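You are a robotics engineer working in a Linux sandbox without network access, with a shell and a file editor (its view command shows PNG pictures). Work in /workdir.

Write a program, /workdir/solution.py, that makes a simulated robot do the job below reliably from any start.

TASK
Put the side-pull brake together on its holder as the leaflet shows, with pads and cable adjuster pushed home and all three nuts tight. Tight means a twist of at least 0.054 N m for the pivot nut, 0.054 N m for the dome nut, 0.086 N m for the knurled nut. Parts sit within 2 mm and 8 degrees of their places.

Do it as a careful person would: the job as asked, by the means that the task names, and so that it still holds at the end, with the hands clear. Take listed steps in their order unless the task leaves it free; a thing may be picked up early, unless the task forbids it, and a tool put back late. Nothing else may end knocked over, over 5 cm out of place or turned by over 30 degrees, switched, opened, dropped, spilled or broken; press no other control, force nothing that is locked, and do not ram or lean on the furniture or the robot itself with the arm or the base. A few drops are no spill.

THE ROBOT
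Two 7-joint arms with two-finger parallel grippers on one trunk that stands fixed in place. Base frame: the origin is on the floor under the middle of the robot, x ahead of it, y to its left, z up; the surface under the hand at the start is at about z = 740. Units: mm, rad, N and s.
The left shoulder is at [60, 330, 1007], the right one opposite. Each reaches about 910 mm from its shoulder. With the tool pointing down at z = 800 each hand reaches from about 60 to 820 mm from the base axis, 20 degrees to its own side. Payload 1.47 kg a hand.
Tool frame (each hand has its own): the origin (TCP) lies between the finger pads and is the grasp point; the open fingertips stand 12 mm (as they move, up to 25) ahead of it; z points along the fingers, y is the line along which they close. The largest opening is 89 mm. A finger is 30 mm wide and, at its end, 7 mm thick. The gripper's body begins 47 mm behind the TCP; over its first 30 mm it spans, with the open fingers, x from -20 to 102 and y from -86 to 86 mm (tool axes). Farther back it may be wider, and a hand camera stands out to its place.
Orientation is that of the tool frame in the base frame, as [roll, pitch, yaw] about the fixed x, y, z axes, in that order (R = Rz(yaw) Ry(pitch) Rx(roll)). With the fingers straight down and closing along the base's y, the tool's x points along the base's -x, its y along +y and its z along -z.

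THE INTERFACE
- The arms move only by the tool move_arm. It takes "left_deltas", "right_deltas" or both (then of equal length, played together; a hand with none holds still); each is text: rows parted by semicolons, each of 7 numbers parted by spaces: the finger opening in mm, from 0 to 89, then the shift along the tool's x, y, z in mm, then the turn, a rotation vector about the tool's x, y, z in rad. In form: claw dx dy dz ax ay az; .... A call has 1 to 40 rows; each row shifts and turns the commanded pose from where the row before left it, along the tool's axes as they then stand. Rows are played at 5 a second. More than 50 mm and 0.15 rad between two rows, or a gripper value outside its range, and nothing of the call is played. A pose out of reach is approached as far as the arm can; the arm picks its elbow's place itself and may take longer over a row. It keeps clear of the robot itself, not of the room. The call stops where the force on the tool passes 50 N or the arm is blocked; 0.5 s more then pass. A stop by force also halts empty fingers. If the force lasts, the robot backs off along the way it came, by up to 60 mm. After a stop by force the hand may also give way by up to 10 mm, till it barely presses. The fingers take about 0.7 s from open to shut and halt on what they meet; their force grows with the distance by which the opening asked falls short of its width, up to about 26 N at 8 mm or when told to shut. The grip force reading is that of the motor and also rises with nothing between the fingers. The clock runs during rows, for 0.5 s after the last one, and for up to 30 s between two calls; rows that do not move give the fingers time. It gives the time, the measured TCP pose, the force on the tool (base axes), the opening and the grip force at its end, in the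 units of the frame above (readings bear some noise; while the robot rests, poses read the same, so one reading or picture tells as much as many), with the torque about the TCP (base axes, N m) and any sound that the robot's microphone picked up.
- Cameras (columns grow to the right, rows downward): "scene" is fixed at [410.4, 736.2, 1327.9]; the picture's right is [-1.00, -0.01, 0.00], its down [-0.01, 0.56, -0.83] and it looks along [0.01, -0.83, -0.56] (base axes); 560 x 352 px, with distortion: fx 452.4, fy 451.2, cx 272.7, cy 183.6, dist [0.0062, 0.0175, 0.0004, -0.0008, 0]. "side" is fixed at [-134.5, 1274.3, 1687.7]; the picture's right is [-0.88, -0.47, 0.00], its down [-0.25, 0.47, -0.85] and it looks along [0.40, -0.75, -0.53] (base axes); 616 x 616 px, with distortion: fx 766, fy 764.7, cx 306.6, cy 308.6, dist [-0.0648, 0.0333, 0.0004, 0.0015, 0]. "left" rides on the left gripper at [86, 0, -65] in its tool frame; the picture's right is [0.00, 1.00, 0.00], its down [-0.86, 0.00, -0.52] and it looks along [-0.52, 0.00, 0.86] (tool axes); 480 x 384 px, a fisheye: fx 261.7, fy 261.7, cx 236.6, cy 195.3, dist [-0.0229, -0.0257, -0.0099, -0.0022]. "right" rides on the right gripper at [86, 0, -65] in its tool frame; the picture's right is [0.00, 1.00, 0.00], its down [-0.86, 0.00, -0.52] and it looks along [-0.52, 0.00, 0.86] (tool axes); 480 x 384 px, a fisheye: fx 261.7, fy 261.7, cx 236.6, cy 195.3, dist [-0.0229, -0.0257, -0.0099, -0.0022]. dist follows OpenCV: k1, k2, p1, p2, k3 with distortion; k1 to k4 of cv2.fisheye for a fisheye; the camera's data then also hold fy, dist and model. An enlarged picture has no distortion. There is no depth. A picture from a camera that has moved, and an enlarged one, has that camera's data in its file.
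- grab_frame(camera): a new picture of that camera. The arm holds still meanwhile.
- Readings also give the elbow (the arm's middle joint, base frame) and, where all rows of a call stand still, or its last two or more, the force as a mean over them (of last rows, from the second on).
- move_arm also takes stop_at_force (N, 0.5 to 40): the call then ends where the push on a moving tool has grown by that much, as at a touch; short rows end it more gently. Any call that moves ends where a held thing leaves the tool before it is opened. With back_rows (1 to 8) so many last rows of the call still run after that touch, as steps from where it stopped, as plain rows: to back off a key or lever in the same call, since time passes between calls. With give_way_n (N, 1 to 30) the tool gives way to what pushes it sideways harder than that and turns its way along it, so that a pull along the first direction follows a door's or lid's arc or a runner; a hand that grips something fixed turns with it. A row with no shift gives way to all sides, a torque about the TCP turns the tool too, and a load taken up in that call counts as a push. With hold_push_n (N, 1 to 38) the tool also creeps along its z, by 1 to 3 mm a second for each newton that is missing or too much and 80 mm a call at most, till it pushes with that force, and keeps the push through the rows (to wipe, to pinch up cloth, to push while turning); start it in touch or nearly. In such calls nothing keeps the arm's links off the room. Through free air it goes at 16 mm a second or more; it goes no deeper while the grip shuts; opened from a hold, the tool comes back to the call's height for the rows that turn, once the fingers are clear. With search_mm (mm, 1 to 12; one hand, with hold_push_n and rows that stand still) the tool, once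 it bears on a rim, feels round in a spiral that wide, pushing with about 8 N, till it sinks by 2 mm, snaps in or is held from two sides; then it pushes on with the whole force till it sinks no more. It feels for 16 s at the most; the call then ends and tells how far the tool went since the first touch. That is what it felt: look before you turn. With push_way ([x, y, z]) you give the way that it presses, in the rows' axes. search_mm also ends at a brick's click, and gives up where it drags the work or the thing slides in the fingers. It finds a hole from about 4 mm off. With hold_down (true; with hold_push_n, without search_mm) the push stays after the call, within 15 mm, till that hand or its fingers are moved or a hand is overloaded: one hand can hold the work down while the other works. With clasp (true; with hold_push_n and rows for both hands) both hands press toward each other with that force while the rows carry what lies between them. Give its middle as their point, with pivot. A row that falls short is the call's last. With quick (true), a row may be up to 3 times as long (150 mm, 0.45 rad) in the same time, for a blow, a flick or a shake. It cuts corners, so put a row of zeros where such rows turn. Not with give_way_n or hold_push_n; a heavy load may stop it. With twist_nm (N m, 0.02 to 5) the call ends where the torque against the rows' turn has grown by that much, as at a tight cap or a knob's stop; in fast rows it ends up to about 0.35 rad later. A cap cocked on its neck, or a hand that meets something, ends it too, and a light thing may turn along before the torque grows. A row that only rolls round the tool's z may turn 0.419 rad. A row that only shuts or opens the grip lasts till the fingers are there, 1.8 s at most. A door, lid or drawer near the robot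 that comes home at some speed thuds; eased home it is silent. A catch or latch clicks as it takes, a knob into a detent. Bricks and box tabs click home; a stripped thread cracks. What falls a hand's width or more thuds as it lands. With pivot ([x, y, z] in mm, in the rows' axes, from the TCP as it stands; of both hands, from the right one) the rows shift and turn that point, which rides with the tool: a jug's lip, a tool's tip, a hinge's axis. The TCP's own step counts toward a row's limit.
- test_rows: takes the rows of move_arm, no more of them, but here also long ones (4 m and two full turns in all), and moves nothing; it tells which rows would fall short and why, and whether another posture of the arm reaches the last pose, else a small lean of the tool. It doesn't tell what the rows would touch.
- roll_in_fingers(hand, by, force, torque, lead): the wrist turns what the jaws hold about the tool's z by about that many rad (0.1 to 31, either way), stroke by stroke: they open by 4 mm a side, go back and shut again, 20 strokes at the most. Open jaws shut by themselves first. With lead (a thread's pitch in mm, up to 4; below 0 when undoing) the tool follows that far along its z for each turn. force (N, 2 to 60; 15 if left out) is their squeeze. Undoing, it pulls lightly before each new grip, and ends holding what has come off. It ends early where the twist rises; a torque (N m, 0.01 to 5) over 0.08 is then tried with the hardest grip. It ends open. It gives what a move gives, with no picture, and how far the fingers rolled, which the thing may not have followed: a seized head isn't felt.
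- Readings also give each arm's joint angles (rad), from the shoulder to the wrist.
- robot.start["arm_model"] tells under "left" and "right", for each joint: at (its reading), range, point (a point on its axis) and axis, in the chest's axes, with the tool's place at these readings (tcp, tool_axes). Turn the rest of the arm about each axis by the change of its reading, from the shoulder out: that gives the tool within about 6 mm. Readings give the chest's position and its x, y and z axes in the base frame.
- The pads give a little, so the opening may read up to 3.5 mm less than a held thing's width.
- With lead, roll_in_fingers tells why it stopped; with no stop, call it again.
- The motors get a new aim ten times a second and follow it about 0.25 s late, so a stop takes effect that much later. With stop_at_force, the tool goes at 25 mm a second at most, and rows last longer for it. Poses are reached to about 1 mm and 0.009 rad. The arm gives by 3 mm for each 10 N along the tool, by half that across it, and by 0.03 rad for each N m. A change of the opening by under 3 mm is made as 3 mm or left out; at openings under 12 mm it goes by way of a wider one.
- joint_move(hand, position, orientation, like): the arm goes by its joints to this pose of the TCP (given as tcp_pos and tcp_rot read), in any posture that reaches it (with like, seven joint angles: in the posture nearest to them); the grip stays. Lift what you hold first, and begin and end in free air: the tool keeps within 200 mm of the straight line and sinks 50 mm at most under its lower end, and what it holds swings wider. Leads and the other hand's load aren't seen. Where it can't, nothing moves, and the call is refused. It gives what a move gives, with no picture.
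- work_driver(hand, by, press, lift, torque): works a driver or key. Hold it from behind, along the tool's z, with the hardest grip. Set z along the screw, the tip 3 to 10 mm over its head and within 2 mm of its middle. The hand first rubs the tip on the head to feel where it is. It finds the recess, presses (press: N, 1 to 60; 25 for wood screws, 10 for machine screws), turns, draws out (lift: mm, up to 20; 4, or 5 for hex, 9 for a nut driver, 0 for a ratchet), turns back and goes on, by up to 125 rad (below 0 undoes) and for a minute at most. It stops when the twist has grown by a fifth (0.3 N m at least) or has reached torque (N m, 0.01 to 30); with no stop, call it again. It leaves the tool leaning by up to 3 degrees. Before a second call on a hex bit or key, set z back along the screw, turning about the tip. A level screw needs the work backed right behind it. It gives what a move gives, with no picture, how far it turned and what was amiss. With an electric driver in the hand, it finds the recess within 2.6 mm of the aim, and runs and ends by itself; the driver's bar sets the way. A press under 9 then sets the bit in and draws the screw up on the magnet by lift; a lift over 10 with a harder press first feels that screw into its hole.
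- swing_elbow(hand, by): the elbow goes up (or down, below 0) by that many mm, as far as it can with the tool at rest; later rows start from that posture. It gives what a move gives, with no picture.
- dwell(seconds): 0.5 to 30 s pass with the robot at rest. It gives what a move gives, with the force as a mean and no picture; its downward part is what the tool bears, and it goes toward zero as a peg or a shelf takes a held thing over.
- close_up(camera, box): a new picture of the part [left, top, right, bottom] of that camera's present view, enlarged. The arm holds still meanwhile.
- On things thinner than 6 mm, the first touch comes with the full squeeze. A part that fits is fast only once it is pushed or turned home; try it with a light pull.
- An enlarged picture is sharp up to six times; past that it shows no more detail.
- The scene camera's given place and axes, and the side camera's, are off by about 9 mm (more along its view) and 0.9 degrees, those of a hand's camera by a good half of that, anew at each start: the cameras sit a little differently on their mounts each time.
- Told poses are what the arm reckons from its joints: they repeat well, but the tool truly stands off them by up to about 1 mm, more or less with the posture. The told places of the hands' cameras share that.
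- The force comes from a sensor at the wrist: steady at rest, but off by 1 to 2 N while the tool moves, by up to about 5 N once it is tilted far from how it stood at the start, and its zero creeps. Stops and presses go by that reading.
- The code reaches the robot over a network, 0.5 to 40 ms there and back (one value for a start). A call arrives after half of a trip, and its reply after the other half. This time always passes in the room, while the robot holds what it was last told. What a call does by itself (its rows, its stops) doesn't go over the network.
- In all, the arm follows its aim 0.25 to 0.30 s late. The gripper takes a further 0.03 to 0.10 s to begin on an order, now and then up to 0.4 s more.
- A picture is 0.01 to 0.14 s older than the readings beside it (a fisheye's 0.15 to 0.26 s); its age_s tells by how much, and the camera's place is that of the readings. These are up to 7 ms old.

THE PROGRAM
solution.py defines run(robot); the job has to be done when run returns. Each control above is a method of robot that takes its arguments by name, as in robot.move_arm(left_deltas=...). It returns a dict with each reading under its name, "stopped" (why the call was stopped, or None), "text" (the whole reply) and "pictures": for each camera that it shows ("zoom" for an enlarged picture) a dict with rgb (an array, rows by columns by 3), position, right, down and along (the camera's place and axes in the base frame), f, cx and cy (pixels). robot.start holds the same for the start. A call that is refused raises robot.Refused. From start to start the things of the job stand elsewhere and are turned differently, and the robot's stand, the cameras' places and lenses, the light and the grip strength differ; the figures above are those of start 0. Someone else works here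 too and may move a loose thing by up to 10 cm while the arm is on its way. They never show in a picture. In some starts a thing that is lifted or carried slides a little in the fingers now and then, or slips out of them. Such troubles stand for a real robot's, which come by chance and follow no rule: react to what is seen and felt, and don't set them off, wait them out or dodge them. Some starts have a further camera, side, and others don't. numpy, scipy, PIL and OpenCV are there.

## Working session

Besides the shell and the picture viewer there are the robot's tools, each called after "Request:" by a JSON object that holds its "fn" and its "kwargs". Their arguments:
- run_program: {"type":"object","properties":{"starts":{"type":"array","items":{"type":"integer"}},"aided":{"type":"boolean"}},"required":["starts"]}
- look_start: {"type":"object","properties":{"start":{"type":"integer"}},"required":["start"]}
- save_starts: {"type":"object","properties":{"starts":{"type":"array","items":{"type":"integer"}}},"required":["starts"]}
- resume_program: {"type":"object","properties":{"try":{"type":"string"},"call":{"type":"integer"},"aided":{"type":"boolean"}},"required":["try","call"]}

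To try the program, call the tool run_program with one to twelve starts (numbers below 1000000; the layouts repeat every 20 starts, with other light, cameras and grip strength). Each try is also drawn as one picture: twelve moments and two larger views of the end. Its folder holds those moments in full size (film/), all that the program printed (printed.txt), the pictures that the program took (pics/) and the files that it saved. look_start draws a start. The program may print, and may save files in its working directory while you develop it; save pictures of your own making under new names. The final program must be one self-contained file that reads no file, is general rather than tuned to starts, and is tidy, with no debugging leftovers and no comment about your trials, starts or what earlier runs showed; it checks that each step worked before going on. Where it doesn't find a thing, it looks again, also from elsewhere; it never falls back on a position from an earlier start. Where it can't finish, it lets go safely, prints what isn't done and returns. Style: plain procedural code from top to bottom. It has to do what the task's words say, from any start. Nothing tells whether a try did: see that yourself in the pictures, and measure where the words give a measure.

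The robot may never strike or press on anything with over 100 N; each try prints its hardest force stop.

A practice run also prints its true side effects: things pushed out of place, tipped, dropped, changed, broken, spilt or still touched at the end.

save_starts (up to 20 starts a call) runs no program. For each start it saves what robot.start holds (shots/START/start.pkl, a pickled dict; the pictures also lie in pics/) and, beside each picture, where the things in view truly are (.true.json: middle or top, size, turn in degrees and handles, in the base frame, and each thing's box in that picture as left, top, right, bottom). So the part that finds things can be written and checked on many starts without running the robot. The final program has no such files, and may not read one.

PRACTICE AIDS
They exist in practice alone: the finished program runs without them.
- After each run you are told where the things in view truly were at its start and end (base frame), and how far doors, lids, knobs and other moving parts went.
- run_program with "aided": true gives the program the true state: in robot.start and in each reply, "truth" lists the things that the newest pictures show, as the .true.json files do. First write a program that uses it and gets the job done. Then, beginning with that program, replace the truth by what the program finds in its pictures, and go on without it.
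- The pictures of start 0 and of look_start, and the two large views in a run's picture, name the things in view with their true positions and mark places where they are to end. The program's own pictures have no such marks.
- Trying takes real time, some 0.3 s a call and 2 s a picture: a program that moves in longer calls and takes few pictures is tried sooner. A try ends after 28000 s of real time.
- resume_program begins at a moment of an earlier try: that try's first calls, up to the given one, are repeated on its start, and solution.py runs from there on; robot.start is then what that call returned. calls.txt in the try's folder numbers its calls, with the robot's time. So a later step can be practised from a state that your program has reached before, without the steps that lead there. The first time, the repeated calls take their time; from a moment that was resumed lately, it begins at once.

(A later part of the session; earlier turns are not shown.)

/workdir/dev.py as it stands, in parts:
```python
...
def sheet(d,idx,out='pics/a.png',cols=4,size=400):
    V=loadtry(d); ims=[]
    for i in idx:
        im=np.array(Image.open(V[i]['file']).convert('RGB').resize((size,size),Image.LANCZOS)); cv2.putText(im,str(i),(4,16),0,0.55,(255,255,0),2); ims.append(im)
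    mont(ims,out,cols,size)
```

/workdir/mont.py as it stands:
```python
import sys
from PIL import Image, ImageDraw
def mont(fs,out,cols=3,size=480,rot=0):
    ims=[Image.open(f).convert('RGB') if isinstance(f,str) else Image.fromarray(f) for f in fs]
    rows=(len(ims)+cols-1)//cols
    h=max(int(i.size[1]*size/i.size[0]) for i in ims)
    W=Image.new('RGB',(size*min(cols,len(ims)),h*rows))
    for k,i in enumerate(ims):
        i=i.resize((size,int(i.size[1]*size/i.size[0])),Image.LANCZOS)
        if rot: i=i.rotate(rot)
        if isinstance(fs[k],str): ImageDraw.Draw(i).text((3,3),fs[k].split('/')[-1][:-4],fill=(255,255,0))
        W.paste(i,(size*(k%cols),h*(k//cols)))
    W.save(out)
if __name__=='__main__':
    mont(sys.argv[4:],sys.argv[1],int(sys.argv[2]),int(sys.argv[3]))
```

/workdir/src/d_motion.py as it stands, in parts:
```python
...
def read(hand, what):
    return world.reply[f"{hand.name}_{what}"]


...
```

```bash
cd /workdir; awk '$1>=790 && $1<=835' runs/035_start75/log.txt | cut -c1-220; echo; awk '$1>=700 && $1<=750' runs/035_start65/log.txt | cut -c1-220; grep -n "SHOE_BACK\|SHOE_X" src/c_models.py | head
```

```text
795 holder [-0.28  0.7  -0.03] 0.68 at [0.6 0.5] 0.3 arms [(1.1, array([ 0.4, -0.5])), (-0.1, array([-0.1, -0.2]))]
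795 seat cable adjuster 0.73 [-0.23 -0.18 -0.22] [ 0.   1.5 -0.3] 79
795 brake [1.48 0.07]
804   pinch 54 53.9 [ 0.4  0.5 -0.1] [ 0.2 -0.6  0.7]
805   pinch 50.5 49.9 [ 0.4  0.4 -0.1] [ 0.1 -0.4  0.6]
806   pinch 47 46.7 [ 0.4  0.5 -0.1] [ 0.2 -0.5  0.8]
807   pinch 60 60.0 [ 0.4  0.5 -0.1] [ 0.2 -0.6  0.8]
813 holder [ 0.09 -0.19 -0.04] 0.68 at [0.7 0.3] 0.4 arms [(1.1, array([ 0.4, -0.5])), (-0.1, array([-0.1, -0.3]))]
813 seat cable adjuster 0.72 [-0.34 -0.17 -0.22] [ 0.   1.6 -0.3] 80
813 brake [1.49 0.19]
822   pinch 54 53.9 [ 0.  -0.  -0.4] [ 0.4 -0.5  0.5]
823   pinch 50.5 49.9 [ 0.   0.1 -0.4] [ 0.2 -0.4  0.5]
824   pinch 47 46.7 [ 0.   0.1 -0.4] [ 0.3 -0.4  0.6]
825   pinch 60 60.0 [ 0.  -0.  -0.4] [ 0.2 -0.5  0.7]
832 holder [0.06 0.07 0.02] 0.69 at [0.8 0.4] 0.4 arms [(1.1, array([ 0.3, -0.5])), (-0.1, array([-0.1, -0.3]))]
832 seat cable adjuster 0.72 [-0.23 -0.18 -0.21] [ 0.   1.4 -0.3] 81
832 brake [1.46 0.24]

708 holder [-0.36  1.02  0.73] 0.63 at [0.8 0.3] -0.1 arms [(0.8, array([ 0.4, -0.4])), (-2.0, array([-0. , -0.1]))]
708 seat cable adjuster 0.65 [-0.51 -0.03 -0.08] [-0.   0.7  0.5] 76
708 brake [1.14 1.79]
717   pinch 54 53.7 [-0.1 -0.5 -0.1] [ 0.2 -0.1  0.6]
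718   pinch 50.5 50.8 [-0.1 -0.5 -0.1] [ 0.1 -0.3  0.4]
719   pinch 47 46.7 [-0.1 -0.5 -0.1] [ 0.1 -0.3  0.6]
721   pinch 60 59.7 [-0.1 -0.5 -0.1] [ 0.3 -0.2  0.4]
727 holder [ 0.01 -0.21  0.75] 0.63 at [0.8 0.1] -0.1 arms [(0.4, array([ 0.4, -0.4])), (-1.6, array([ 0. , -0.1]))]
727 seat cable adjuster 0.68 [-0.12  0.   -0.15] [ 0.  -0.4  0.6] 77
727 brake [0.8  1.36]
736   pinch 54 53.7 [ 0.1 -0.   0. ] [ 0.  -0.1 -0.1]
737   pinch 50.5 50.8 [ 0.1 -0.   0. ] [ 0.1 -0.2  0.1]
738   pinch 47 46.7 [ 0.1 -0.   0. ] [ 0.3 -0.1  0. ]
739   pinch 60 59.7 [ 0.1 -0.   0. ] [ 0.1 -0.3 -0.1]
746 holder [-0.17  0.3   0.65] 0.64 at [0.7 0.4] -0.1 arms [(0.3, array([ 0.4, -0.5])), (-1.2, array([ 0. , -0.1]))]
746 seat cable adjuster 0.67 [ 0.02 -0.01 -0.14] [-0.  -0.3  0.6] 78
746 brake [0.8  0.99]
12:SHOE_X, SHOE_BACK = -52.2, 23.8
55:    shape = [box(SHOE_X - 8.1, SHOE_X + 8.1, *sorted((s * SHOE_BACK, s * 26)), top - 34, top),
57:             lathe([(4.1, 30.3), (4.1, 34.6)], shift(SHOE_X, 0, 3) @ turn(X, -s * np.pi / 2), 6, np.pi / 6)]
59:        wall = [(8.2, SHOE_BACK), (6.7, 17.55), (4.7, 17.55), (6.15, SHOE_BACK)]
60:        shape.append(prism([(SHOE_X + k * x, s * y) for x, y in wall], top - 34, top))
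```

```bash
cd /workdir; cat src/c_models.py
```

```text
# ---------------------------------------------------------------- the things of the job
# Site frame: its origin is where the pivot bolt's axis meets the board's top, x points from the rim block to the
# bolt, z up. A part's frame has its origin under the middle of its hole and stands as the site frame does once
# the part is fitted. All in mm.

PLATE_TOP, BOLT_TOP, SHOE_TOP, STUD_TOP, BOARD_THICK = 18.0, 60.0, 18.0, 17.0, 9.0
PLATE = (-75, 47, -62, 74)
BOARD = (-180, 100, -245, 245)
STUD = (-4.3, 56.5)
SHOE_X, SHOE_BACK = -52.2, 23.8
ALONG_X = turn(Y, np.pi / 2)
BARREL = shift(36.0, 56.5, 2.8) @ ALONG_X
PEGS = {"first brass washer": (-15, 125), "nylon washer": (-15, 170), "second brass washer": (-15, 215),
        "cable washer": (-75, 125), "dome nut": (-75, 170), "pivot nut": (-75, 215), "return spring": (60, 140)}
PEG_TOP = 8.0
TIGHT = {"nut": 0.054, "dome": 0.054, "knurled": 0.086}
FREE_ENTRY = {"nut": 3.8, "dome": 0.7, "knurled": 3.4}  # how far a nut slips on before its thread takes
CRADLE = shift(-140.5, 215, 6.5)
ROUND = ("spacer", "brass", "nylon", "steel", "knurled")
NUTS = ("nut", "dome", "knurled")
WASHERS = ("brass", "nylon", "steel")
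ARMS = ("red", "silver")
PUSHED = ("pad", "adjuster")


def holder_shape():
    """The plate, the pivot bolt, the arms' rests, the rim block with its foot, the shoes' stops, the spring's pins."""
    x0, x1, y0, y1 = PLATE
    plate = np.array([box(x0 + bevel, x1 - bevel, y0 + bevel, y1 - bevel, z, z)[0]
                      for bevel, z in ((2.2, 0), (0, 2.2), (0, 16.55), (1.45, PLATE_TOP))])
    shape = [plate, lathe([(2.9, PLATE_TOP), (2.9, 58.95), (2.0, BOLT_TOP)]),
             post(-0.55, 42.15, 3.55, PLATE_TOP, 33.9), post(27.5, 34.1, 3.55, PLATE_TOP, 41.9),
             box(-59.8, -44.3, -9, 9, 19, 43.1), box(-60.15, -44.1, -17.05, 17.05, PLATE_TOP, 19)]
    for s in (-1, 1):
        shape.append(lathe([(2.2, PLATE_TOP), (2.2, 23.7), (1.8, 24.6)], shift(-52.1, s * 30.05), 16))
        shape.append(lathe([(1.8, PLATE_TOP), (1.8, 30), (1.4, 31)], shift(-26.15, s * 16.5), 16))
    return shape


def rack_shape():
    """The pegs, stands and sockets on the board."""
    shape = [post(x, y, 4.5 if "nut" in name else 6, 0, PEG_TOP, 12) for name, (x, y) in PEGS.items()]
    for x, y, top, lever in ((65, -185.5, 16, (-0.5, 42.2)), (-66, -185.5, 24, (27.5, 34.2))):
        shape += [post(x, y, 7.5, 0, top, 12), post(x, y, 2.5, top, top + 4, 12),
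                  post(x + lever[0], y + lever[1], 3.5, 0, top, 12)]
    for y in (95, 150):
        shape.append(box(-151, -129, y - 11.5, y + 11.5, 0, 8))
    return shape + [box(-140.5, -127.5, y, y + 2.5, 0, 3.5) for y in (206, 221.5)]


def shoe_shape(s, top):
    """The pad's shoe with the lug and nut behind it; s is the side of the rim that it is on."""
    shape = [box(SHOE_X - 8.1, SHOE_X + 8.1, *sorted((s * SHOE_BACK, s * 26)), top - 34, top),
             box(-60, -43.3, *sorted((s * 26, s * 30.3)), -0.6, 6.5),
             lathe([(4.1, 30.3), (4.1, 34.6)], shift(SHOE_X, 0, 3) @ turn(X, -s * np.pi / 2), 6, np.pi / 6)]
    for k in (-1, 1):
        wall = [(8.2, SHOE_BACK), (6.7, 17.55), (4.7, 17.55), (6.15, SHOE_BACK)]
        shape.append(prism([(SHOE_X + k * x, s * y) for x, y in wall], top - 34, top))
    return shape


def ring(radius, height, hole, bevel=0.0, n=24):
    profile = [(radius, 0), (radius, height)]
    if bevel:
        profile = [(radius - bevel, 0), (radius, 1.45 * bevel), (radius, height - 1.45 * bevel), (radius - bevel, height)]
    return mesh([lathe(profile, n=n)], [(shift(z=height), hole), (turn(X, np.pi), hole)])


BOW = np.array([(-1.5, 5.1, 3, 6.5, 3.0), (-7.6, 19.4, 3, 6.5, 2.95), (-20.3, 31.0, 3, 5.8, 2.7),
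                (-35.3, 32.4, 3, 5.0, 2.4), (-45.8, 28.1, 3, 4.0, 2.6)])
RED_BARS = [BOW * (1, -1, 1, 1, 1), np.array([(-0.2, 5.2, 3, 6.45, 2.85), (1.65, 21.3, 3, 6.05, 2.85),
                                              (0.35, 36.8, 3, 5.65, 2.6), (-3.4, 54, 3, 5.4, 2.6)])]
SILVER_BARS = [BOW, np.array([(3.3, 2.8, 3, 6.6, 3.0), (17.9, 16.4, 3, 6.05, 2.9), (27.1, 33.8, 3, 5.7, 2.6),
                              (30.2, 52, 2.8, 5.2, 2.65)])]
WIRE = np.array([(x, y, 3, 0.8, 0.8) for x, y in ((2.7, 6.9), (8.6, 12.6), (11, 19.4), (7.9, 26.2), (1.6, 27.9),
                                                   (-5.8, 25.1), (-14.5, 21.9), (-22.5, 21), (-30.8, 21))])
HUB, HUB_HOLES = post(0, 0, 8.95, 0.1, 5.8), [(shift(z=5.8), 3.3), (turn(X, np.pi), 3.3)]

HOLDER = mesh(holder_shape())
RACK = mesh(rack_shape())
SLAB = mesh([box(*BOARD, -BOARD_THICK, -1.5)])
LEAFLET = mesh([prism([(0, 0), (193, 0), (147, 265)], -210, 210, turn(X, np.pi / 2))])
RED = [HUB, post(*STUD, 7.5, 0.1, 6), tube(RED_BARS[0]), tube(RED_BARS[1], 6)]
SILVER = [HUB, lathe([(6.75, -12), (6.75, 0)], BARREL), tube(SILVER_BARS[0]), tube(SILVER_BARS[1], 6)]
MODELS = {
    "holder": HOLDER,
    "spacer": ring(8.95, 8, 3.5, 0.3),
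    "spring": mesh([post(0, 0, 7.9, 0, 6), tube(WIRE, 12, 6), tube(WIRE * (1, -1, 1, 1, 1), 12, 6)],
                   [(shift(z=6), 3.5), (turn(X, np.pi), 3.5)]),
    "brass": ring(8.25, 2, 3.4),
    "nylon": ring(8.4, 2, 3.3),
    "steel": ring(7.35, 2, 3.3),
    "red": mesh(RED + [lathe([(2.95, 6), (2.95, 15.9), (2.0, STUD_TOP)], shift(*STUD), 16)]
                + shoe_shape(-1, SHOE_TOP), HUB_HOLES),
    "silver": mesh(SILVER + shoe_shape(1, SHOE_TOP - 8),
                   HUB_HOLES + [(BARREL, 3.7), (BARREL @ shift(z=-12) @ turn(X, np.pi), 3.7)]),
    "nut": ring(5.8, 5, 3.25, n=6),
    "dome": mesh([lathe([(5.8, 0), (5.8, 5)], n=6),
                  lathe([(4.7, 5), (4.7, 6.3), (4.3, 8.1), (3.3, 9.6), (1.8, 10.65), (0.3, 11)], n=16)],
                 [(turn(X, np.pi), 3.25)]),
    "knurled": ring(7.9, 8, 3.3, 0.55),
    "pad": mesh([box(-6.5, 0.5, -4.5, 4.5, 0, 42), prism([(0.5, -4.5), (6.5, -6), (6.5, 6), (0.5, 4.5)], 0, 42)]),
    "adjuster": mesh([lathe([(6.45, 0), (6.45, 13)], ALONG_X), lathe([(2, -17.8), (2.8, -16.9), (2.8, 0)], ALONG_X, 16)]),
}
MODELS["pad"]["edges"] = mesh([prism([(-6.5, -4.5), (0.5, -4.5), (6.5, -6), (6.5, 6), (0.5, 4.5), (-6.5, 4.5)], 0, 42)])["edges"]
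COLOURS = {"spacer": "black", "spring": "black", "nut": "black", "pad": "black", "red": "red", "brass": "brass",
           "knurled": "brass", "adjuster": "brass", "nylon": "grey", "steel": "grey", "silver": "grey", "dome": "grey"}
for kind, model in MODELS.items():
    model["points"] = np.concatenate([loft.reshape(-1, 3) for loft in model["shape"]])
    model["middle"] = (model["points"].min(0) + model["points"].max(0)) / 2
    model["radius"] = np.linalg.norm(model["points"] - model["middle"], axis=1).max()
    model["painted"] = {"red": RED, "spring": model["shape"][:1]}.get(kind, model["shape"])


def resting_turns(kind, upset=False):
    """The ways in which a part may lie; with upset, the rarer ones."""
    def spin(T, span, step):
        return [turn(Z, np.radians(a)) @ T for a in np.arange(0, span, step)]

    upright, side = np.eye(4), turn(X, np.pi / 2)
    if kind in ARMS:
        rings = ((62, 12), (95, 14), (128, 12), (158, 7), (180, 1)) if upset else ((0, 1), (15, 6), (30, 12))
        return [T for lean, n in rings for a in np.arange(n) * 2 * np.pi / n
                for T in spin(turn((np.cos(a), np.sin(a), 0), np.radians(lean)), 360, 15)]
    if kind == "pad":
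        return (spin(upright, 360, 10) + spin(side @ turn(Z, -0.115), 360, 10)
                + spin(turn(Y, np.pi / 2), 180, 10) + spin(turn(Y, -np.pi / 2), 180, 10))
    if kind == "spring":
        return spin(upright, 360, 15)
    if kind == "adjuster":
        return [ALONG_X] + spin(upright, 360, 10)
    lying = spin(side, 360 if kind == "dome" else 180, 15) + spin(turn(X, 0.8), 360, 30)
    return lying + (spin(upright, 60, 15) if kind in ("nut", "dome") else [upright])


def floor_at(points):
    """The height of the table, the board or the holder's plate under points."""
    level = np.full(points.shape[:-1], -BOARD_THICK)
    for T, (x0, x1, y0, y1), top in ((np.eye(4), BOARD, 0), (world.holder.pose, PLATE, PLATE_TOP)):
        x, y = np.moveaxis((points[..., :2] - T[:2, 3]) @ T[:2, :2], -1, 0)
        level = np.where((x >= x0) & (x <= x1) & (y >= y0) & (y <= y1), top, level)
    return level


def leaflet_at(points, margin):
    """The height of the leaflet's stand, grown by a margin, under points; till it is seen it counts as endless."""
    T = shift(BOARD[1] + 32) if world.leaflet is None else world.leaflet
    x, y = np.moveaxis((points[..., :2] - T[:2, 3]) @ T[:2, :2], -1, 0)
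    within = (np.abs(y) < 214 + margin) | (world.leaflet is None)
    return np.where(within, np.minimum((x + margin) * 1.8, 265 + margin), -90) - BOARD_THICK


# ---------------------------------------------------------------- the hand

DOWN = frame(R=np.diag([-1.0, 1.0, -1.0]))
LENS = frame((86.5, 0, -65), np.c_[Y, unit((-0.8557, 0, -0.5175)), unit((-0.5175, 0, 0.8557))])


def tip(opening):
    """How far the fingertips stand ahead of the TCP."""
    return -30.4 + np.sqrt(55.0 ** 2 - (opening / 2 - 8.7) ** 2)


def finger_model(opening):
    """Both fingers with their pads, in the tool's frame."""
    shape = []
    for half, end, near, far in ((15.5, tip(opening), 2.2, 7.25), (14.65, tip(opening) - 1.05, 0.15, 2.2)):
        corner = [(half - 2.2 + 2.2 * np.cos(a), end - 2.2 + 2.2 * np.sin(a)) for a in (0, np.pi / 4, np.pi / 2)]
        plate = [(half, end - 38)] + corner + [(-x, z) for x, z in corner[::-1]] + [(-half, end - 38)]
        shape += [prism(plate, s * (opening / 2 + near), s * (opening / 2 + far), turn(X, np.pi / 2)) for s in (-1, 1)]
    return mesh(shape)


def knuckle_model(opening):
    """Blocks that hold the linkage behind the fingertips and the gripper's body."""
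    shape = [box(-40, 24, -60, 60, -90, -45)]
    for s in (-1, 1):
        shape.append(box(-13, 13, *sorted((s * (opening / 2 + 7), s * (opening / 2 + 16))), -40, tip(opening) - 11))
        shape.append(box(-17, 17, *sorted((s * (opening / 2 - 1), s * (opening / 2 + 42))), -60, tip(opening) - 27))
    return mesh(shape)


def hand_boxes(opening):
    """The room that the hand takes: middles and half sizes of boxes in the tool's frame."""
    w, t = opening / 2, tip(opening)
    spans = [(-20, 22, -58, 58, -75, -46), (-42, 42, -62, 62, -260, -75), (40, 106, -19, 19, -125, -48)]
    for s in (-1, 1):
        for x, near, far, z0, z1 in ((15.3, 0, 7.3, t - 13, t), (15.3, 0, 13, t - 30, t - 13),
                                     (15.3, 0, 22, t - 45, t - 30), (17, 0, 42, -62, t - 45)):
            spans.append((-x, x, *sorted((s * (w + near), s * (w + far))), z0, z1))
    spans = np.array(spans, float).reshape(-1, 3, 2)
    return spans.mean(2), np.diff(spans, axis=2)[..., 0] / 2


@lru_cache
def hand_points(opening):
    """Points on the edges and the front faces of the hand, in the tool's frame."""
    points = []
    for middle, half in zip(*hand_boxes(opening)):
        n = np.ceil(2 * half / (3.0 if half[1] < 7 else 9.0)).astype(int) + 1
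        grid = np.stack(np.meshgrid(*[np.linspace(-1, 1, k) for k in n]), -1).reshape(-1, 3)
        on_edge = (np.abs(grid) > 0.999).sum(1) >= 2
        points.append(middle + half * grid[on_edge | (grid[:, 2] > 0.999) | (np.abs(grid[:, 0]) > 0.999)])
    return np.concatenate(points)


OPEN_HAND = hand_points(89)
```

```bash
cd /workdir; awk '$1>=625 && $1<=921' runs/035_start67/log.txt | cut -c1-200 | grep -v "^[0-9]* blobs" | head -120
```

```text
627 top [-0.1 -0.5 -0. ]
628   press [-0.4  0.2  3.1] [-51.6 -19.8  85.5] 
629   press [-1.8  0.9  9. ] [-50.7 -20.5  85.1] 
630   press [-2.7  2.4 13.3] [-50.6 -20.5  84.9] 
631   press [-4.9  4.8 19.7] [-50.5 -20.6  84.6] 
632   press [-6.5  6.1 25.3] [-50.5 -20.4  84.7] 
633   press [-6.4  6.  27.9] [-50.5 -20.4  84.6] 
634   press [-5.6  4.7 28.8] [-50.6 -20.4  84.6] 
635   press [-5.4  3.8 30.7] [-50.7 -20.4  84.5] 
640 seat red arm's pad 0.86 [ 0.6  -0.1  -0.36] [-0.1  0.1 -0.2] 71
640 DONE red arm's pad
640 REAL 1788 cpu 64
640 PLAN fitting_plans silver arm's pad left 2.3 21 [ 0.   0.  58.6] yaws 0.94 -0.03 leans [0. 0.] z 20.0 unreachable 0
646 hover silver arm's pad 0.9 [0.7 0.3 0. ] 72
652 reached False [ 0.06 -0.4   0.11] [ 0.2  0.  -0.1]
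654 closed 12.4 13 27.5 [ 0.3  0.  -0.2]
659 held silver arm's pad [-0.24 -0.08  0.  ] [-0.1  0.3 -0. ] 0.79 73
659 holder [ 1.54 -0.32  0.37] 0.51 at [ 1.4 -0.6] 0.2 arms [(1.0, array([ 0.2, -0.4])), (-1.1, array([ 0., -0.]))]
659 INJECT [-0.97  1.27  0.  ]
661 above [ 0.64  0.77 -3.59]
665 advance 0.39 [ 0.4  0.  -0.5]
665 entry [0.28 0.69 6.61] [ 0.4  0.  -0.5]
669 advance 0.59 [0.2 0.4 2.3]
672 advance 3.69 [0.2 0.3 1.7]
689 feel -1.31 [0.3 1.1 4.5] ['the left tool went since the first touch: [0.2, 1.9, -4.7]']
697 top [-0.2  0.4 -2.1]
698   press [ 0.  -0.1  0.1] [-50.8  17.8  82.2] 
699   press [-0.1  0.1  0.1] [-51.   17.7  80.1] 
700   press [ 0.  -0.3  0.1] [-50.9  18.   77.8] 
701   press [0.1 0.  2.8] [-50.6  17.8  77.3] 
702   press [0.  0.6 6.9] [-49.2  17.1  76.9] 
703   press [ 0.5  1.  12.6] [-48.2  16.2  76.4] 
704   press [ 0.3  1.2 17.1] [-47.3  15.1  75.9] 
705   press [-1.7  3.7 23.5] [-47.   14.7  75.5] 
706   press [-2.9  4.1 28.7] [-47.   14.5  75.4] 
706   press [-1.7  3.  29.5] [-46.9  14.4  75.3] 
708   press [-1.1  2.8 29.1] [-46.6  14.3  75.3] 
708   press [-0.2  1.8 30.2] [-46.1  14.1  75.1] 
715 seat silver arm's pad 0.05 [ 0.04 -0.02  0.1 ] [ 0.   0.1 -0. ] 74
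719 holder [-0.85 -0.41  0.21] 0.59 at [ 0.5 -1. ] 0.1 arms [(1.0, array([ 0.2, -0.4])), (-1.3, array([ 0., -0.]))]
721 seat silver arm's pad 0.31 [ 0.02 -0.08 17.31] [ 0.3 -0.2  0.2] 76
726 seat silver arm's pad 0.12 [-0.48 -0.08 30.49] [0.2 0.2 0.1] 77
726 TROUBLE the silver arm's pad is not on its seat
731 holder [-0.03  0.34  0.06] 0.59 at [ 0.5 -0.7] 0.1 arms [(1.0, array([ 0.3, -0.4])), (-1.3, array([-0. , -0.1]))]
731 REAL 2151 cpu 67
733 seat silver arm's pad 0.31 [-0.24 -0.12 17.  ] [ 0.3 -0.   0.2] 79
738 seat silver arm's pad 0.11 [-0.48 -0.02 27.78] [0.2 0.1 0.2] 80
743 examined left [-62.  61.   5.] [] 82
747 examined left [-62.  61.   5.] [('pad', 0.77)] 83
747   found silver arm's pad [520.3  23.8 773.1] 90
747 no plan fitting_plans 0 0
747 PLAN turning_plans silver arm's pad left 9.7 20 [-20.1   0.   45.3] yaws 1.57 0.52 leans [60. 30.] z 0.0 unreachable 0
754 hover silver arm's pad 0.76 [-0.4 -0.2  0. ] 84
760 reached False [ 0.22 -0.18 -0.58] [ 0.3  0.1 -0.4]
761 closed 10.8 11.5 27.9 [ 0.5  0.1 -0.3]
774 put down True [ 0.1  0.  -0. ] [-0.6  0.8  0.3]
782 examined left [-122.   39.    5.] [] 85
786 examined left [-122.   39.    5.] [('pad', 0.86)] 86
786   found silver arm's pad [460.4  18.  769.6] 0
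786 PLAN fitting_plans silver arm's pad left 1.5 21 [ 0.   0.  58.6] yaws 2.08 3.12 leans [0. 0.] z 20.0 unreachable 0
789 hover silver arm's pad 0.88 [-0.5  0.3 -0. ] 87
796 reached False [0.33 0.18 0.07] [-0.3  0.1 -0.2]
797 closed 12.4 13 27.4 [-0.4 -0.1 -0.2]
803 held silver arm's pad [ 0.21 -0.32  0.  ] [ 0.   0.  -0.1] 0.69 88
803 holder [ 0.09 -0.36  0.32] 0.48 at [ 0.6 -1. ] 0.3 arms [(0.8, array([ 0.4, -0.5])), (-1.6, array([-0., -0.]))]
805 above [-0.15  0.12 -3.95]
809 advance 0.55 [-0.1  0.2 -0.1]
809 entry [0.06 0.11 6.45] [-0.1  0.2 -0.1]
813 advance 0.15 [-0.2  0.1 -0.1]
815 advance 0.25 [-0.4 -0.1 -0.1]
823 top [ 0.3 -0.  -2.2]
824   press [-0.4  0.1 -0.2] [-50.9  17.6  82. ] 
825   press [-0.2  0.1 -0.1] [-50.9  17.4  80. ] 
826   press [0.1 0.  0.7] [-50.8  17.5  78.4] 
827   press [-0.2  0.3  3.1] [-50.5  17.3  78.1] 
828   press [-1.   1.   8.2] [-50.   16.4  77.6] 
829   press [-1.5  0.9 12.5] [-49.5  15.7  77.3] 
830   press [-2.3  0.7 17.7] [-48.8  14.3  76.9] 
831   press [-2.6  0.8 23.1] [-48.   13.5  76.8] 
832   press [-2.6  1.4 27.6] [-47.4  12.7  76.5] 
833   press [-2.8  1.5 28.9] [-46.9  12.8  76.5] 
834   press [-3.5  1.9 30.2] [-47.7  12.6  76.3] 
840 seat silver arm's pad 0.32 [-0.1  -0.13 -0.69] [ 0.3 -0.2  0. ] 89
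844 holder [0.53 0.14 0.33] 0.59 at [ 1.1 -0.9] 0.2 arms [(0.9, array([ 0.4, -0.5])), (-2.1, array([ 0., -0.]))]
846 seat silver arm's pad 0.63 [ 0.49 -1.49 21.17] [0.7 0.3 1. ] 91
846 TROUBLE the silver arm's pad is not on its seat
849 holder [-0.29  0.05  0.45] 0.59 at [ 0.8 -0.8] 0.2 arms [(0.9, array([ 0.4, -0.5])), (-2.5, array([ 0. , -0.1]))]
849 REAL 2430 cpu 76
849 PLAN fitting_plans silver arm's pad left 1.6 21 [ 0.   0.  58.6] yaws 3.13 3.1 leans [1. 0.] z 20.0 unreachable 0
859 reached False [-0.12 -0.45 -0.25] [ 0.2 -0.2 -0.3]
860 closed 0.0 13 20.5 [ 0.1 -0.3 -0.2]
862 TROUBLE the silver arm's pad is not in the fingers
869 holder [-0.15 -0.31  0.21] 0.59 at [ 0.7 -1.1] 0.2 arms [(0.9, array([ 0.4, -0.6])), (-2.8, array([ 0. , -0.1]))]
869 REAL 2457 cpu 76
871 seat silver arm's pad 0.46 [ 0.1  -1.48  0.24] [ 0.8  0.2 -0.3] 95
876 PLAN fitting_plans silver arm's pad right 2.1 21 [ 0.   0.  58.6] yaws -3.19 -3.19 leans [1. 0.] z 20.0 unreachable 0
886 reached False [ 0.41 -0.21 -5.13] [0.1 0.4 1.6]
886 TROUBLE the fingers could not get round the silver arm's pad
892 holder [ 0.47  0.63 -0.28] 0.61 at [ 1.1 -0.5] 0.2 arms [(0.8, array([ 0.4, -0.5])), (-2.4, array([ 0. , -0.1]))]
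892 REAL 2515 cpu 78
894 seat silver arm's pad 0.34 [0.08 0.23 2.31] [-0.3  0.1  0.4] 98
898 seat silver arm's pad 0.36 [-0.29 -0.04 10.13] [0.1 0.1 0.1] 99
898 PLAN fitting_plans silver arm's pad right 2.5 21 [ 0.   0.  58.6] yaws -0.03 -0.04 leans [0. 0.] z 20.0 unreachable 0
906 reached False [-0.07  0.21 -0.3 ] [-0.2 -0.1 -0.5]
907 closed 0.0 13 22.8 [-0.5 -0.2 -0.5]
909 TROUBLE the silver arm's pad is not in the fingers
917 holder [-0.19 -0.01 -0.24] 0.62 at [ 0.9 -0.5] 0.3 arms [(0.8, array([ 0.3, -0.5])), (-2.1, array([ 0. , -0.1]))]
921 REAL 2558 cpu 79
```

```bash
cd /workdir; awk '$1>=370 && $1<=626' runs/035_start67/log.txt | cut -c1-200 | grep -v "^[0-9]* blobs\|press" | head -120; sed -n 20,60p dev.py
```

```text
371 seat nylon washer 0.76 [-0.2   0.02  0.44] [-0.2  0.  -0. ] 56
371 DONE nylon washer
371 REAL 855 cpu 56
376 PLAN fitting_plans silver arm right 4.0 26 [-18.5  26.7  23.8] yaws -3.21 -0.59 leans [30.  0.] z 42.0 unreachable 0
382 hover silver arm 0.65 [-0.3  0.  -0.2] 57
388 reached False [-0.08 -0.39  0.24] [-0.1  0.2 -0.7]
389 closed 17.6 17.5 27.9 [-0.7  0.3 -0.6]
398 held silver arm [-0.49  0.77  0.16] [-0.1  0.1 -0.4] 0.65 58
398 holder [ 0.15  0.14 -0.06] 0.76 at [-0.2 -0.3] 0.0 arms [(0.6, array([ 0.1, -0.1]))]
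398 INJECT [0.86 1.35 0.  ]
400 above [-0.94  1.76 -3.87]
403 advance 6.56 [ 0.1 -0.2  0.1]
407 feel -7.74 [-0.1 -0.4 -0.2] ['the right tool went since the first touch: [-1.8, -1.1, -13.6]', 'stopped in row 1 (right hand): it sank and bears again, or is held from two sides; the commanded pos
407 entry [ 0.13 -0.24 14.74] [ 0.1 -0.7 -0.5]
410 advance 3.36 [-0.4 -1.   0.3]
419 feel -0.74 [-0.1  0.1  0.7] ['the right tool went since the first touch: [2.0, 0.3, -3.6]', 'stopped in row 1 (right hand): it sank and bears again, or is held from two sides; the commanded pose i
423 seat silver arm 0.38 [-0.3  -0.04  0.22] [-0.  -0.3 -0.5] 59
423 DONE silver arm
423 REAL 994 cpu 57
430 PLAN fitting_plans second brass washer left 1.3 25 [ 0.   0.  22.3] yaws 0.26 1.57 leans [0. 0.] z 50.7 unreachable 0
434 hover second brass washer 0.62 [ 0.7 -0.2 -0. ] 60
440 reached False [-0.44 -0.02  0.44] [ 0.4 -0.2  0.1]
441 closed 16.8 16.6 27.4 [0.5 0.1 0. ]
448 held second brass washer [-0.19  0.13 -0.  ] [ 0.1  0.7 -0. ] 0.72 61
448 holder [-0.12 -0.15  0.22] 0.46 at [-0.3 -0.5] -0.1 arms [(0.6, array([ 0.1, -0.2])), (-2.4, array([0.1, 0. ]))]
449 above [ 0.73  0.25 -7.2 ]
451 advance 14.6 [-0.6 -0.3  1.3]
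468 feel 6.4 [-7.6  2.8  2.8] ['the left tool went since the first touch: [0.6, -0.5, -8.0]']
468 entry [ 1.02 -0.85  0.59] [-7.9  2.8  7.2]
470 held second brass washer [ 0.19 -0.01  0.  ] [ 0.  -0.1 -0. ] 0.66 62
470 holder [ 0.29 -0.33  0.39] 0.49 at [ 0.  -0.8] 0.1 arms [(0.6, array([ 0.1, -0.3])), (-2.1, array([ 0., -0.]))]
472 above [-0.44  0.99 -3.48]
476 advance 5.19 [0.5 0.4 0.2]
484 feel -0.31 [ 0.  -0.2  1. ] ['the left tool went since the first touch: [-0.3, 1.0, -5.6]', 'stopped in row 1 (left hand): it sank and bears again, or is held from two sides; the commanded pose is
484 entry [-1.63  0.87  7.33] [0.7 0.1 0.7]
487 advance 2.04 [0.6 0.3 0.5]
491 seat second brass washer 0.42 [0.   0.32 0.83] [0. 0. 0.] 63
491 DONE second brass washer
491 PLAN fitting_plans dome nut left 0.0 18 [ 0.   0.  25.4] yaws 3.14 3.14 leans [0. 0.] z 55.0 unreachable 0
496 hover dome nut 0.55 [-0.6 -0.8  0. ] 64
502 reached False [-0.05  0.15 -0.41] [0.6 0.3 0. ]
503 closed 10.0 10 27.7 [0.6 0.2 0.1]
509 held dome nut [-0.3   0.02 -0.  ] [ 0.  -0.1  0. ] 0.56 65
509 holder [-0.31 -0.06  0.35] 0.44 at [-0.3 -0.9] 0.2 arms [(0.3, array([ 0.2, -0.3])), (-1.8, array([0., 0.]))]
509 INJECT [1.45 0.67 0.  ]
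510 above [ 1.09 -0.77 -3.28]
514 advance 0.28 [ 0.9 -0.1  0.1]
518 feel 0.08 [0.4 0.2 0.6] ['the left tool went since the first touch: [-0.4, 0.2, -0.1]', 'stopped in row 1 (left hand): it sank and bears again, or is held from two sides; the commanded pose is now
518 entry [ 0.78 -0.17  1.12] [ 1.1 -0.1  0.5]
518 range 0.1 4.6
521 stroke False 3.000382846592382 [-5.2 -0.8  0.4] 0.01
522 PULL dome nut [-3.3 -1.3 -2.5]
528 REAL 1341 cpu 62
528 no plan fitting_plans 0 0
528 PLAN turning_plans red arm's pad left 9.8 21 [ -0.  -25.8  32.5] yaws 2.76 2.62 leans [30. 60.] z 0.0 unreachable 0
536 hover red arm's pad 0.54 [-2.  -0.7  0. ] 66
543 reached False [-0.19  0.1  -0.88] [ 1.  -0.8  0.6]
544 closed 12.4 13 28.2 [ 1.1 -0.4  0.6]
557 put down False [ 0.3  0.1 -1.5] [0.3 1.2 0. ]
570 examined left [-135.   23.    5.] [] 67
574 examined left [-135.   23.    5.] [('pad', 0.84)] 68
574   found red arm's pad [449.    3.2 769.6] 0
574 PLAN fitting_plans red arm's pad left 1.5 21 [ 0.   0.  58.6] yaws 2.6 3.15 leans [0. 0.] z 20.0 unreachable 0
577 hover red arm's pad 0.9 [-0.9  0.  -0. ] 69
584 reached False [ 0.2  -0.17 -0.23] [-0.1 -0.1  0. ]
585 closed 12.4 13 27.8 [ 0.1 -0.1  0.1]
590 held red arm's pad [-0.09  0.08  0.  ] [-0.1  0.3  0.2] 0.71 70
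590 holder [ 0.12  0.58 -0.1 ] 0.5 at [-0.2 -0.3] 0.0 arms [(1.2, array([ 0.2, -0.3])), (-1.5, array([0., 0.]))]
590 INJECT [-0.23 -1.58  0.  ]
592 above [-0.68  1.92 -3.88]
595 advance 5.88 [0.2 0.1 0.2]
606 feel -12.82 [0.7 0.  0.8] ['the left tool went since the first touch: [0.2, 5.0, -18.7]', 'stopped in row 1 (left hand): it sank and bears again, or is held from two sides; the commanded pose is n
606 entry [ 0.56 -2.61 19.83] [ 0.8 -0.4  0.8]
609 advance 8.98 [ 0.2  0.  -0.1]
611 advance 11.48 [ 0.3  0.1 -0.2]
619 feel -0.82 [0.1 0.4 1.1] ['the left tool went since the first touch: [-1.0, 0.3, -11.4]', 'stopped in row 1 (left hand): it sank and bears again, or is held from two sides; the commanded pose is n
        uv=outline(view,model,T,covers,4/scale)[1]; U.append(uv)
        for u in uv:
            x,y=np.round((u+0.5)*scale-0.5).astype(int); im[y:y+1,x:x+1]=(0,255,0)
            if scale==1: im[y:y+1,x:x+2]=(0,255,0)
    if crop:
        U=np.concatenate(U)*scale; lo=U.min(0);hi=U.max(0);c=(lo+hi)/2;r=(hi-lo).max()/2+15
        im=cv2.getRectSubPix(im,(int(2*r),int(2*r)),(float(int(c[0]))+.5,float(int(c[1]))+.5))
    return im
def fitshape(build,p0,ps,sights,q0,qs,reaches=(10,7,5,4,3,3,3),spacing=4,verbose=True):
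    """joint fit of shape params p (dict of arrays) and pose params q; sights(q)->[(view,key,T,covers)], build(p)->{key:model}"""
    keys=list(p0); sizes=[np.size(p0[k]) for k in keys]
    flat=lambda d:np.concatenate([np.broadcast_to(np.array(d[k],float),np.shape(p0[k])).ravel() for k in keys])
    def un(v):
        o={};i=0
        for k,n in zip(keys,sizes): o[k]=v[i:i+n].reshape(np.shape(p0[k])) if np.ndim(p0[k]) else v[i]; i+=n
        return o
    x0=np.r_[flat(p0),q0]; sp=np.r_[flat({k:ps.get(k,ps.get('*',1.0)) for k in keys}),qs]; n=sum(sizes); x=x0.copy()
    for reach in reaches:
        M=build(un(x[:n])); found=[]
        for view,key,T,covers in sights(x[n:]):
            pts,uv,nr,rim,(ei,sh)=outline(view,M[key],T,covers,spacing)
            off,cl=find_edges(view,uv,nr,reach) if len(uv) else (np.zeros(0),np.zeros(0))
            found.append((ei,sh,nr,(uv*nr).sum(1)+off,cl))
        cl=np.concatenate([f[4] for f in found])
        def misses(x,M=None):
            M=M or build(un(x[:n])); o=[]
            for (view,key,T,_),(ei,sh,nr,t,_) in zip(sights(x[n:]),found):
                e=M[key]['edges'][ei]; o.append((project(view,apply(T,e[:,0]+(e[:,1]-e[:,0])*sh[:,None]))*nr).sum(1)-t)
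            return np.concatenate(o)
        m=misses(x,M)
        J=np.stack([(misses(x+1e-4*sp*d,M if i>=n else None)-m)*1e4 if sp[i]>1e-5 else 0*m for i,d in enumerate(np.eye(len(x)))],1)
        st=np.zeros(len(x))
        for w in (0.6*reach,0.4*reach,0.25*reach,0.25*reach):
            W=0.1*cl/(1+((m+J@st)/w)**2)**2
            st=-np.linalg.solve((J.T*W)@J+np.eye(len(x)),(J.T*W)@m+(x-x0)/np.maximum(sp,1e-9))
        x=x+st*sp; r=m+J@st
        if verbose: print(reach,'quality %.3f'%np.mean(cl*np.exp(-.5*(r/1.2)**2)),'med %.2f'%np.median(np.abs(r[cl>.5])),len(r))
    return un(x[:n]),x[n:]
def show(p):
    for k,v in p.items(): print(k,'=',np.round(v,2).tolist())
def rect(view,T,half,n=480,grid=2):
```

```bash
cd /workdir; sed -n 60,120p dev.py; python3 - <<'EOF'
exec(open('dev.py').read())
sheet('runs/035_start67',[58,59,61,63,70,73])
EOF
```

```text
def rect(view,T,half,n=480,grid=2):
    g=(np.arange(n)+.5)/n*2*half-half; xx,yy=np.meshgrid(g,-g)
    uv=project(view,apply(T,np.stack([xx,yy,0*xx],-1))).astype(np.float32)
    im=cv2.remap(view['rgb'],uv,None,cv2.INTER_CUBIC)
    if grid:
      for a in np.arange(-(half//grid)*grid,half,grid):
        for b in np.arange(-(half//grid)*grid,half,grid):
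            i=int((half-b)/2/half*n); j=int((a+half)/2/half*n)
            im[i:i+2,j:j+2]=(255,0,255) if a==0 or b==0 else (0,255,0)
    return im
def loadrun(d):
    D=pickle.load(open(d+'/views.pkl','rb'))
    for v in D['views']: v['rgb']=cv2.imdecode(v.pop('jpg'),1)
    return D['views'],D['extra']
def loadtry(d):
    """views of a try with the new hooks; returns list of views (rgb loaded lazily through getv)"""
    V=[]; f=open(d+'/views.pk','rb')
    while True:
        try: V.append(pickle.load(f))
        except EOFError: break
    F=sorted(glob.glob(d+'/pics/*_zoom.png'),key=lambda s:int(s.split('/')[-1].split('_')[0]))
    for v,p in zip(V,F): v['file']=p
    assert len(V)==len(F),(len(V),len(F))
    return V
def getv(v):
    v=dict(v); v['rgb']=np.array(Image.open(v['file']).convert('RGB'))
    h=SimpleNamespace(name=v['hand'],side=1 if v['hand']=='left' else -1,site=v['site'],mount=v['mount'],board=v['board'],held=v['held'])
    return h,v
def setworld(v=None):
    world.holder = SimpleNamespace(name="holder", kind="holder", model=HOLDER, carrier=None, pose=np.eye(4), fitted=True)
    world.parts=list_parts()
    if v:
        world.holder.pose=v['holder']
        for p,(T,f) in zip(world.parts,v['poses']): p.pose,p.fitted=T,f
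    return world.parts
def loadstate(f):
    d=pickle.load(open(sorted(glob.glob(f))[0],'rb'))
    world.hands,world.parts,world.busy,world.holder,world.leaflet=d['hands'],d['parts'],d['busy'],d['holder'],d.get('leaflet')
    for p in world.parts+[world.holder]: p.model=MODELS[p.kind]
    return world.parts
def sheet(d,idx,out='pics/a.png',cols=4,size=400):
    V=loadtry(d); ims=[]
    for i in idx:
        im=np.array(Image.open(V[i]['file']).convert('RGB').resize((size,size),Image.LANCZOS)); cv2.putText(im,str(i),(4,16),0,0.55,(255,255,0),2); ims.append(im)
    mont(ims,out,cols,size)
```

View /workdir/pics/a.png

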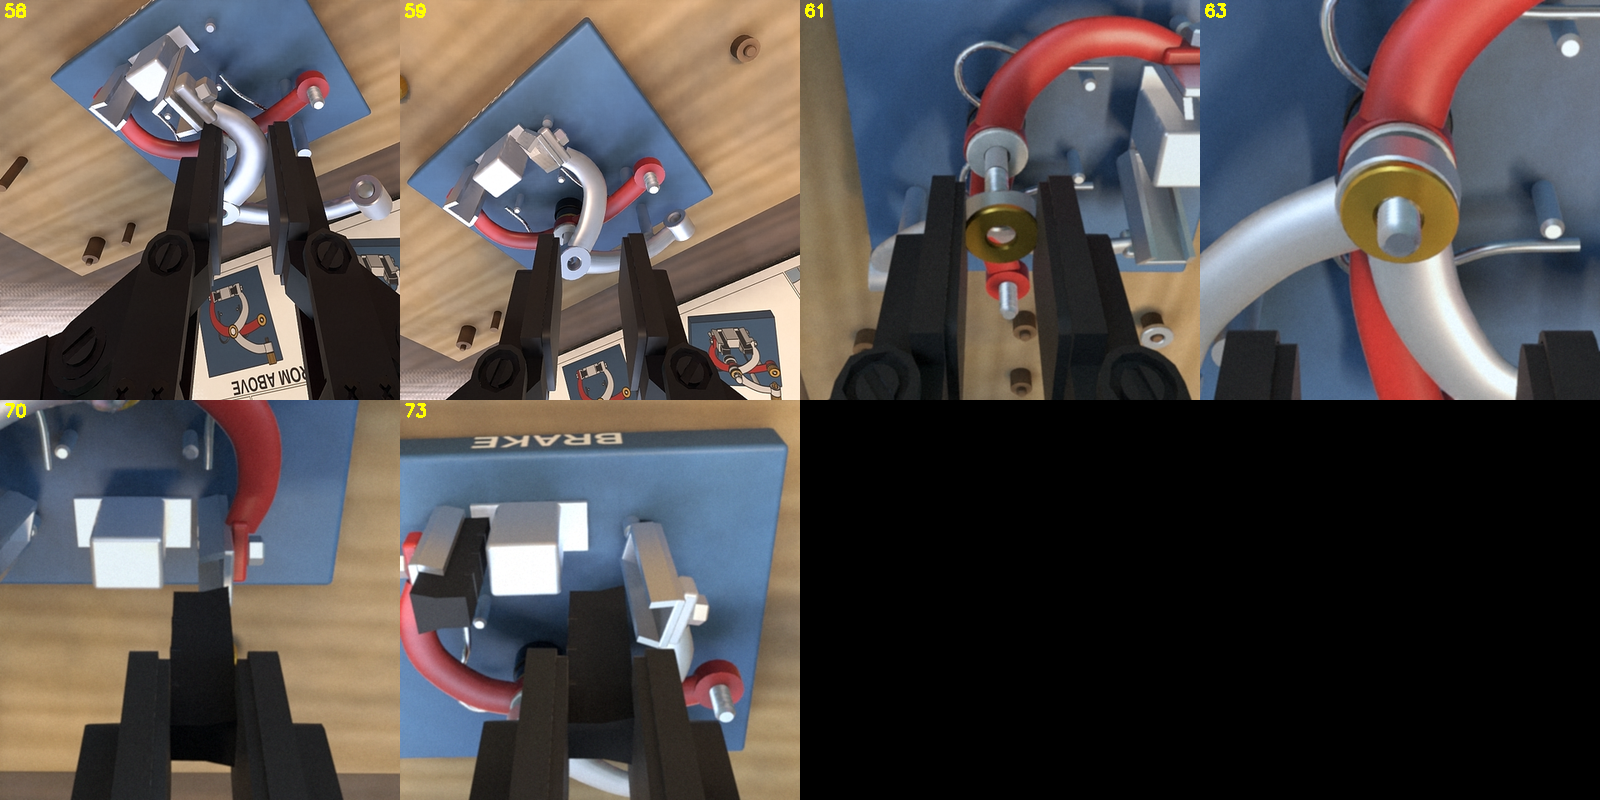

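```bash
cd /workdir; awk '$1>=270 && $1<=480' runs/035_start74/log.txt | cut -c1-200 | grep -v "^[0-9]* blobs\|press" | head -70; echo; awk '$1>=320 && $1<=400' runs/035_start76/log.txt | cut -c1-200 | grep -v "^[0-9]* blobs\|press" | head -40
```

```text
272 hover red arm 0.58 [-0.2 -0.1  0.1] 47
279 reached False [ 0.05 -0.24 -0.28] [ 0.2 -0.5  0.2]
280 closed 17.6 17.5 21.7 [ 0.4 -0.1  0.9]
289 held red arm [1.02 0.56 0.52] [ 0.2 -2.1 -2. ] 0.62 48
289 holder [ 0.26  0.6  -0.04] 0.71 at [-0.2  0.6] -0.0 arms []
290 above [ 0.59 -0.03 -3.69]
293 advance 8.61 [ 0.3 -0.1 -0.2]
296 feel 0.91 [-0.2 -0.8  0.7] ['the right tool went since the first touch: [0.3, -1.4, -7.0]', 'stopped in row 1 (right hand): it sank and bears again, or is held from two sides; the commanded pose i
296 entry [ 0.55 -1.15  6.11] [ 0.  -1.1  0.6]
300 advance 1.11 [ 0.4 -0.5  0. ]
302 advance 0.21 [ 0.3 -0.4  0. ]
306 seat red arm 0.2 [-0.31 -0.09  0.81] [-0.3  0.1 -1.3] 49
312 holder [ 0.35 -0.65  0.24] 0.69 at [ 0.2 -0. ] 0.0 arms []
313 seat red arm 0.16 [-0.19 -0.23 17.18] [ 0.  -0.2 -0.9] 51
319 seat red arm 0.17 [-0.18 -0.07  2.2 ] [ 0.1  0.  -0.4] 52
319 TROUBLE the red arm is not on its seat
324 holder [-0.17 -0.05  0.39] 0.68 at [-0.  -0.1] 0.0 arms []
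324 REAL 715 cpu 45
326 seat red arm 0.17 [ 0.03  0.13 -0.13] [-0.   0.   0.1] 54
331 seat red arm 0.17 [-0.03  0.04 -0.01] [ 0.  -0.1 -0.1] 55
336 examined right [ 32. -28.   5.] [] 57
342 examined right [ 32. -28.   5.] [('red', 0.25), ('red', 0.67)] 58
342   found red arm [499.2 -70.  777.8] 164
342 no plan fitting_plans 0 0
342 no plan turning_plans 0 0
342 PLAN shifting_plans red arm right 0.6 16 [-52.2 -21.8 -27.4] yaws -1.9 -2.94 leans [16. 16.] z 31.9 unreachable 0
357 hover red arm 0.69 [0.  0.3 0.2] 59
363 reached False [-0.04  0.02  0.11] [ 0.5 -0.3  0. ]
365 closed 8.4 8.5 21.8 [0.3 0.1 0.5]
375 put down False [ 0.2  0.1 -1.2] [0.5 0.3 2. ]
386 examined right [-122.  -93.    5.] [] 60
391 examined right [-122.  -93.    5.] [('red', 0.26), ('red', 0.7)] 61
391   found red arm [ 363.8 -109.1  765.9] 162
391 no plan fitting_plans 0 0
391 PLAN turning_plans red arm right 12.6 16 [-67.9 -21.8 -21.5] yaws -2.77 -0.49 leans [59. 49.] z 7.4 unreachable 0
407 hover red arm 0.71 [ 0.1 -0.7 -0.1] 62
413 reached False [-0.08 -0.54 -0.29] [ 0.2 -0.3  0.6]
415 closed 8.8 8.5 21.8 [ 0.3 -0.4  1.2]
428 put down True [-0.2  0.5 -1. ] [ 0.  -0.2  1.2]
437 examined right [-122.  -93.    5.] [] 63
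442 examined right [-122.  -93.    5.] [('red', 0.75), ('red', 0.27)] 64
442   found red arm [ 347.1 -108.2  759.8] 16
442 PLAN fitting_plans red arm right 3.9 26 [-18.5 -26.7  23.8] yaws -2.98 -2.55 leans [16.  0.] z 34.0 unreachable 0
454 hover red arm 0.72 [-0.3  0.5 -0.1] 65
460 reached False [ 0.34 -0.37  0.11] [ 0.4 -0.1  0.2]
462 closed 17.2 17.5 21.5 [ 0.2 -0.2  0.3]
468 held red arm [-0.95 -0.76 -0.24] [-0.1  0.6 -1.3] 0.74 66
468 holder [-0.4   0.09 -0.03] 0.77 at [-0.4  0. ] -0.0 arms []
469 above [-0.11 -0.96 -3.85]
472 advance 6.15 [ 0.6 -0.8  0.4]
478 feel -20.35 [0.2 0.1 0.5] ['the right tool went since the first touch: [0.4, -0.6, -25.7]', 'stopped in row 1 (right hand): it sank and bears again, or is held from two sides; the commanded pose i
478 entry [ 1.04  1.15 27.34] [ 0.6 -0.3  0.8]

320 closed 17.6 17.5 27.9 [-0.3 -0.1 -0.4]
330 held red arm [1.03 0.49 0.31] [ 0.1 -1.2 -2. ] 0.61 59
330 holder [0.53 1.77 0.04] 0.74 at [0.7 1. ] -0.1 arms []
330 INJECT [0.42 1.54 0.  ]
332 above [-1.13  1.27 -3.6 ]
334 advance 8.47 [-0.9  0.  -0.1]
338 feel 2.77 [ 0.1 -0.5  1.4] ['the right tool went since the first touch: [-1.4, -0.8, -5.3]', 'stopped in row 1 (right hand): it sank and bears again, or is held from two sides; the commanded pose 
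338 entry [-0.05  1.32  4.23] [-0.7 -0.6  0.8]
341 held red arm [ 0.02 -0.07 -0.52] [ 0.8 -2.7 -0.7] 0.46 60
341   wider [ 0.02 -0.07 -0.52] [ 0.8 -2.7 -0.7] 0.54
341 holder [-0.   -0.27  0.04] 0.74 at [0.7 0.7] -0.1 arms []
343 above [-0.25 -0.24 -3.99]
347 advance 3.06 [-0.1 -0.6  0.4]
352 feel -13.84 [0.4 1.3 1.3] ['the right tool went since the first touch: [0.1, 0.0, -7.5]', 'stopped in row 1 (right hand): it sank and bears again, or is held from two sides; the commanded pose is 
352 entry [-1.96 -0.93 20.75] [-0.5  1.1  0.8]
354 advance 1.86 [-1.2 -0.3  2.5]
355 advance 4.66 [-0.8  0.1  0. ]
364 feel 0.06 [ 0.1 -0.5  0.9] ['the right tool went since the first touch: [-0.5, 0.6, -4.4]', 'stopped in row 1 (right hand): it sank and bears again, or is held from two sides; the commanded pose i
368 seat red arm 0.53 [0.23 0.35 1.56] [-0.1 -0.1 -0.4] 61
373 holder [-0.31 -0.59  0.3 ] 0.66 at [0.3 0.1] 0.0 arms []
375 seat red arm 0.78 [ 0.25 -0.58  1.78] [ 0.3 -0.1 -3.8] 63
375 TROUBLE the red arm is not on its seat
378 holder [ 0.02 -0.09  0.12] 0.67 at [0.4 0. ] -0.0 arms []
378 REAL 856 cpu 52
378 PLAN fitting_plans red arm right 0.6 26 [ 0.   0.  23.8] yaws -1.87 -1.8 leans [0. 0.] z 34.0 unreachable 0
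386 reached False [-0.3  -0.27  0.21] [-0.7 -0.2 -0.4]
387 closed 17.6 17.9 27.8 [-1.9  0.2 -0.5]
389 advance 1.69 [-3.3 -0.5  0.4]
393 seat red arm 0.66 [ 0.2  -1.01 -0.68] [-0.8  0.3 -2.8] 66
393 DONE red arm
393 REAL 894 cpu 53
400 PLAN fitting_plans nylon washer left 1.3 25 [ 0.   0.  22.3] yaws 2.62 1.57 leans [0. 0.] z 42.7 unreachable 0
```

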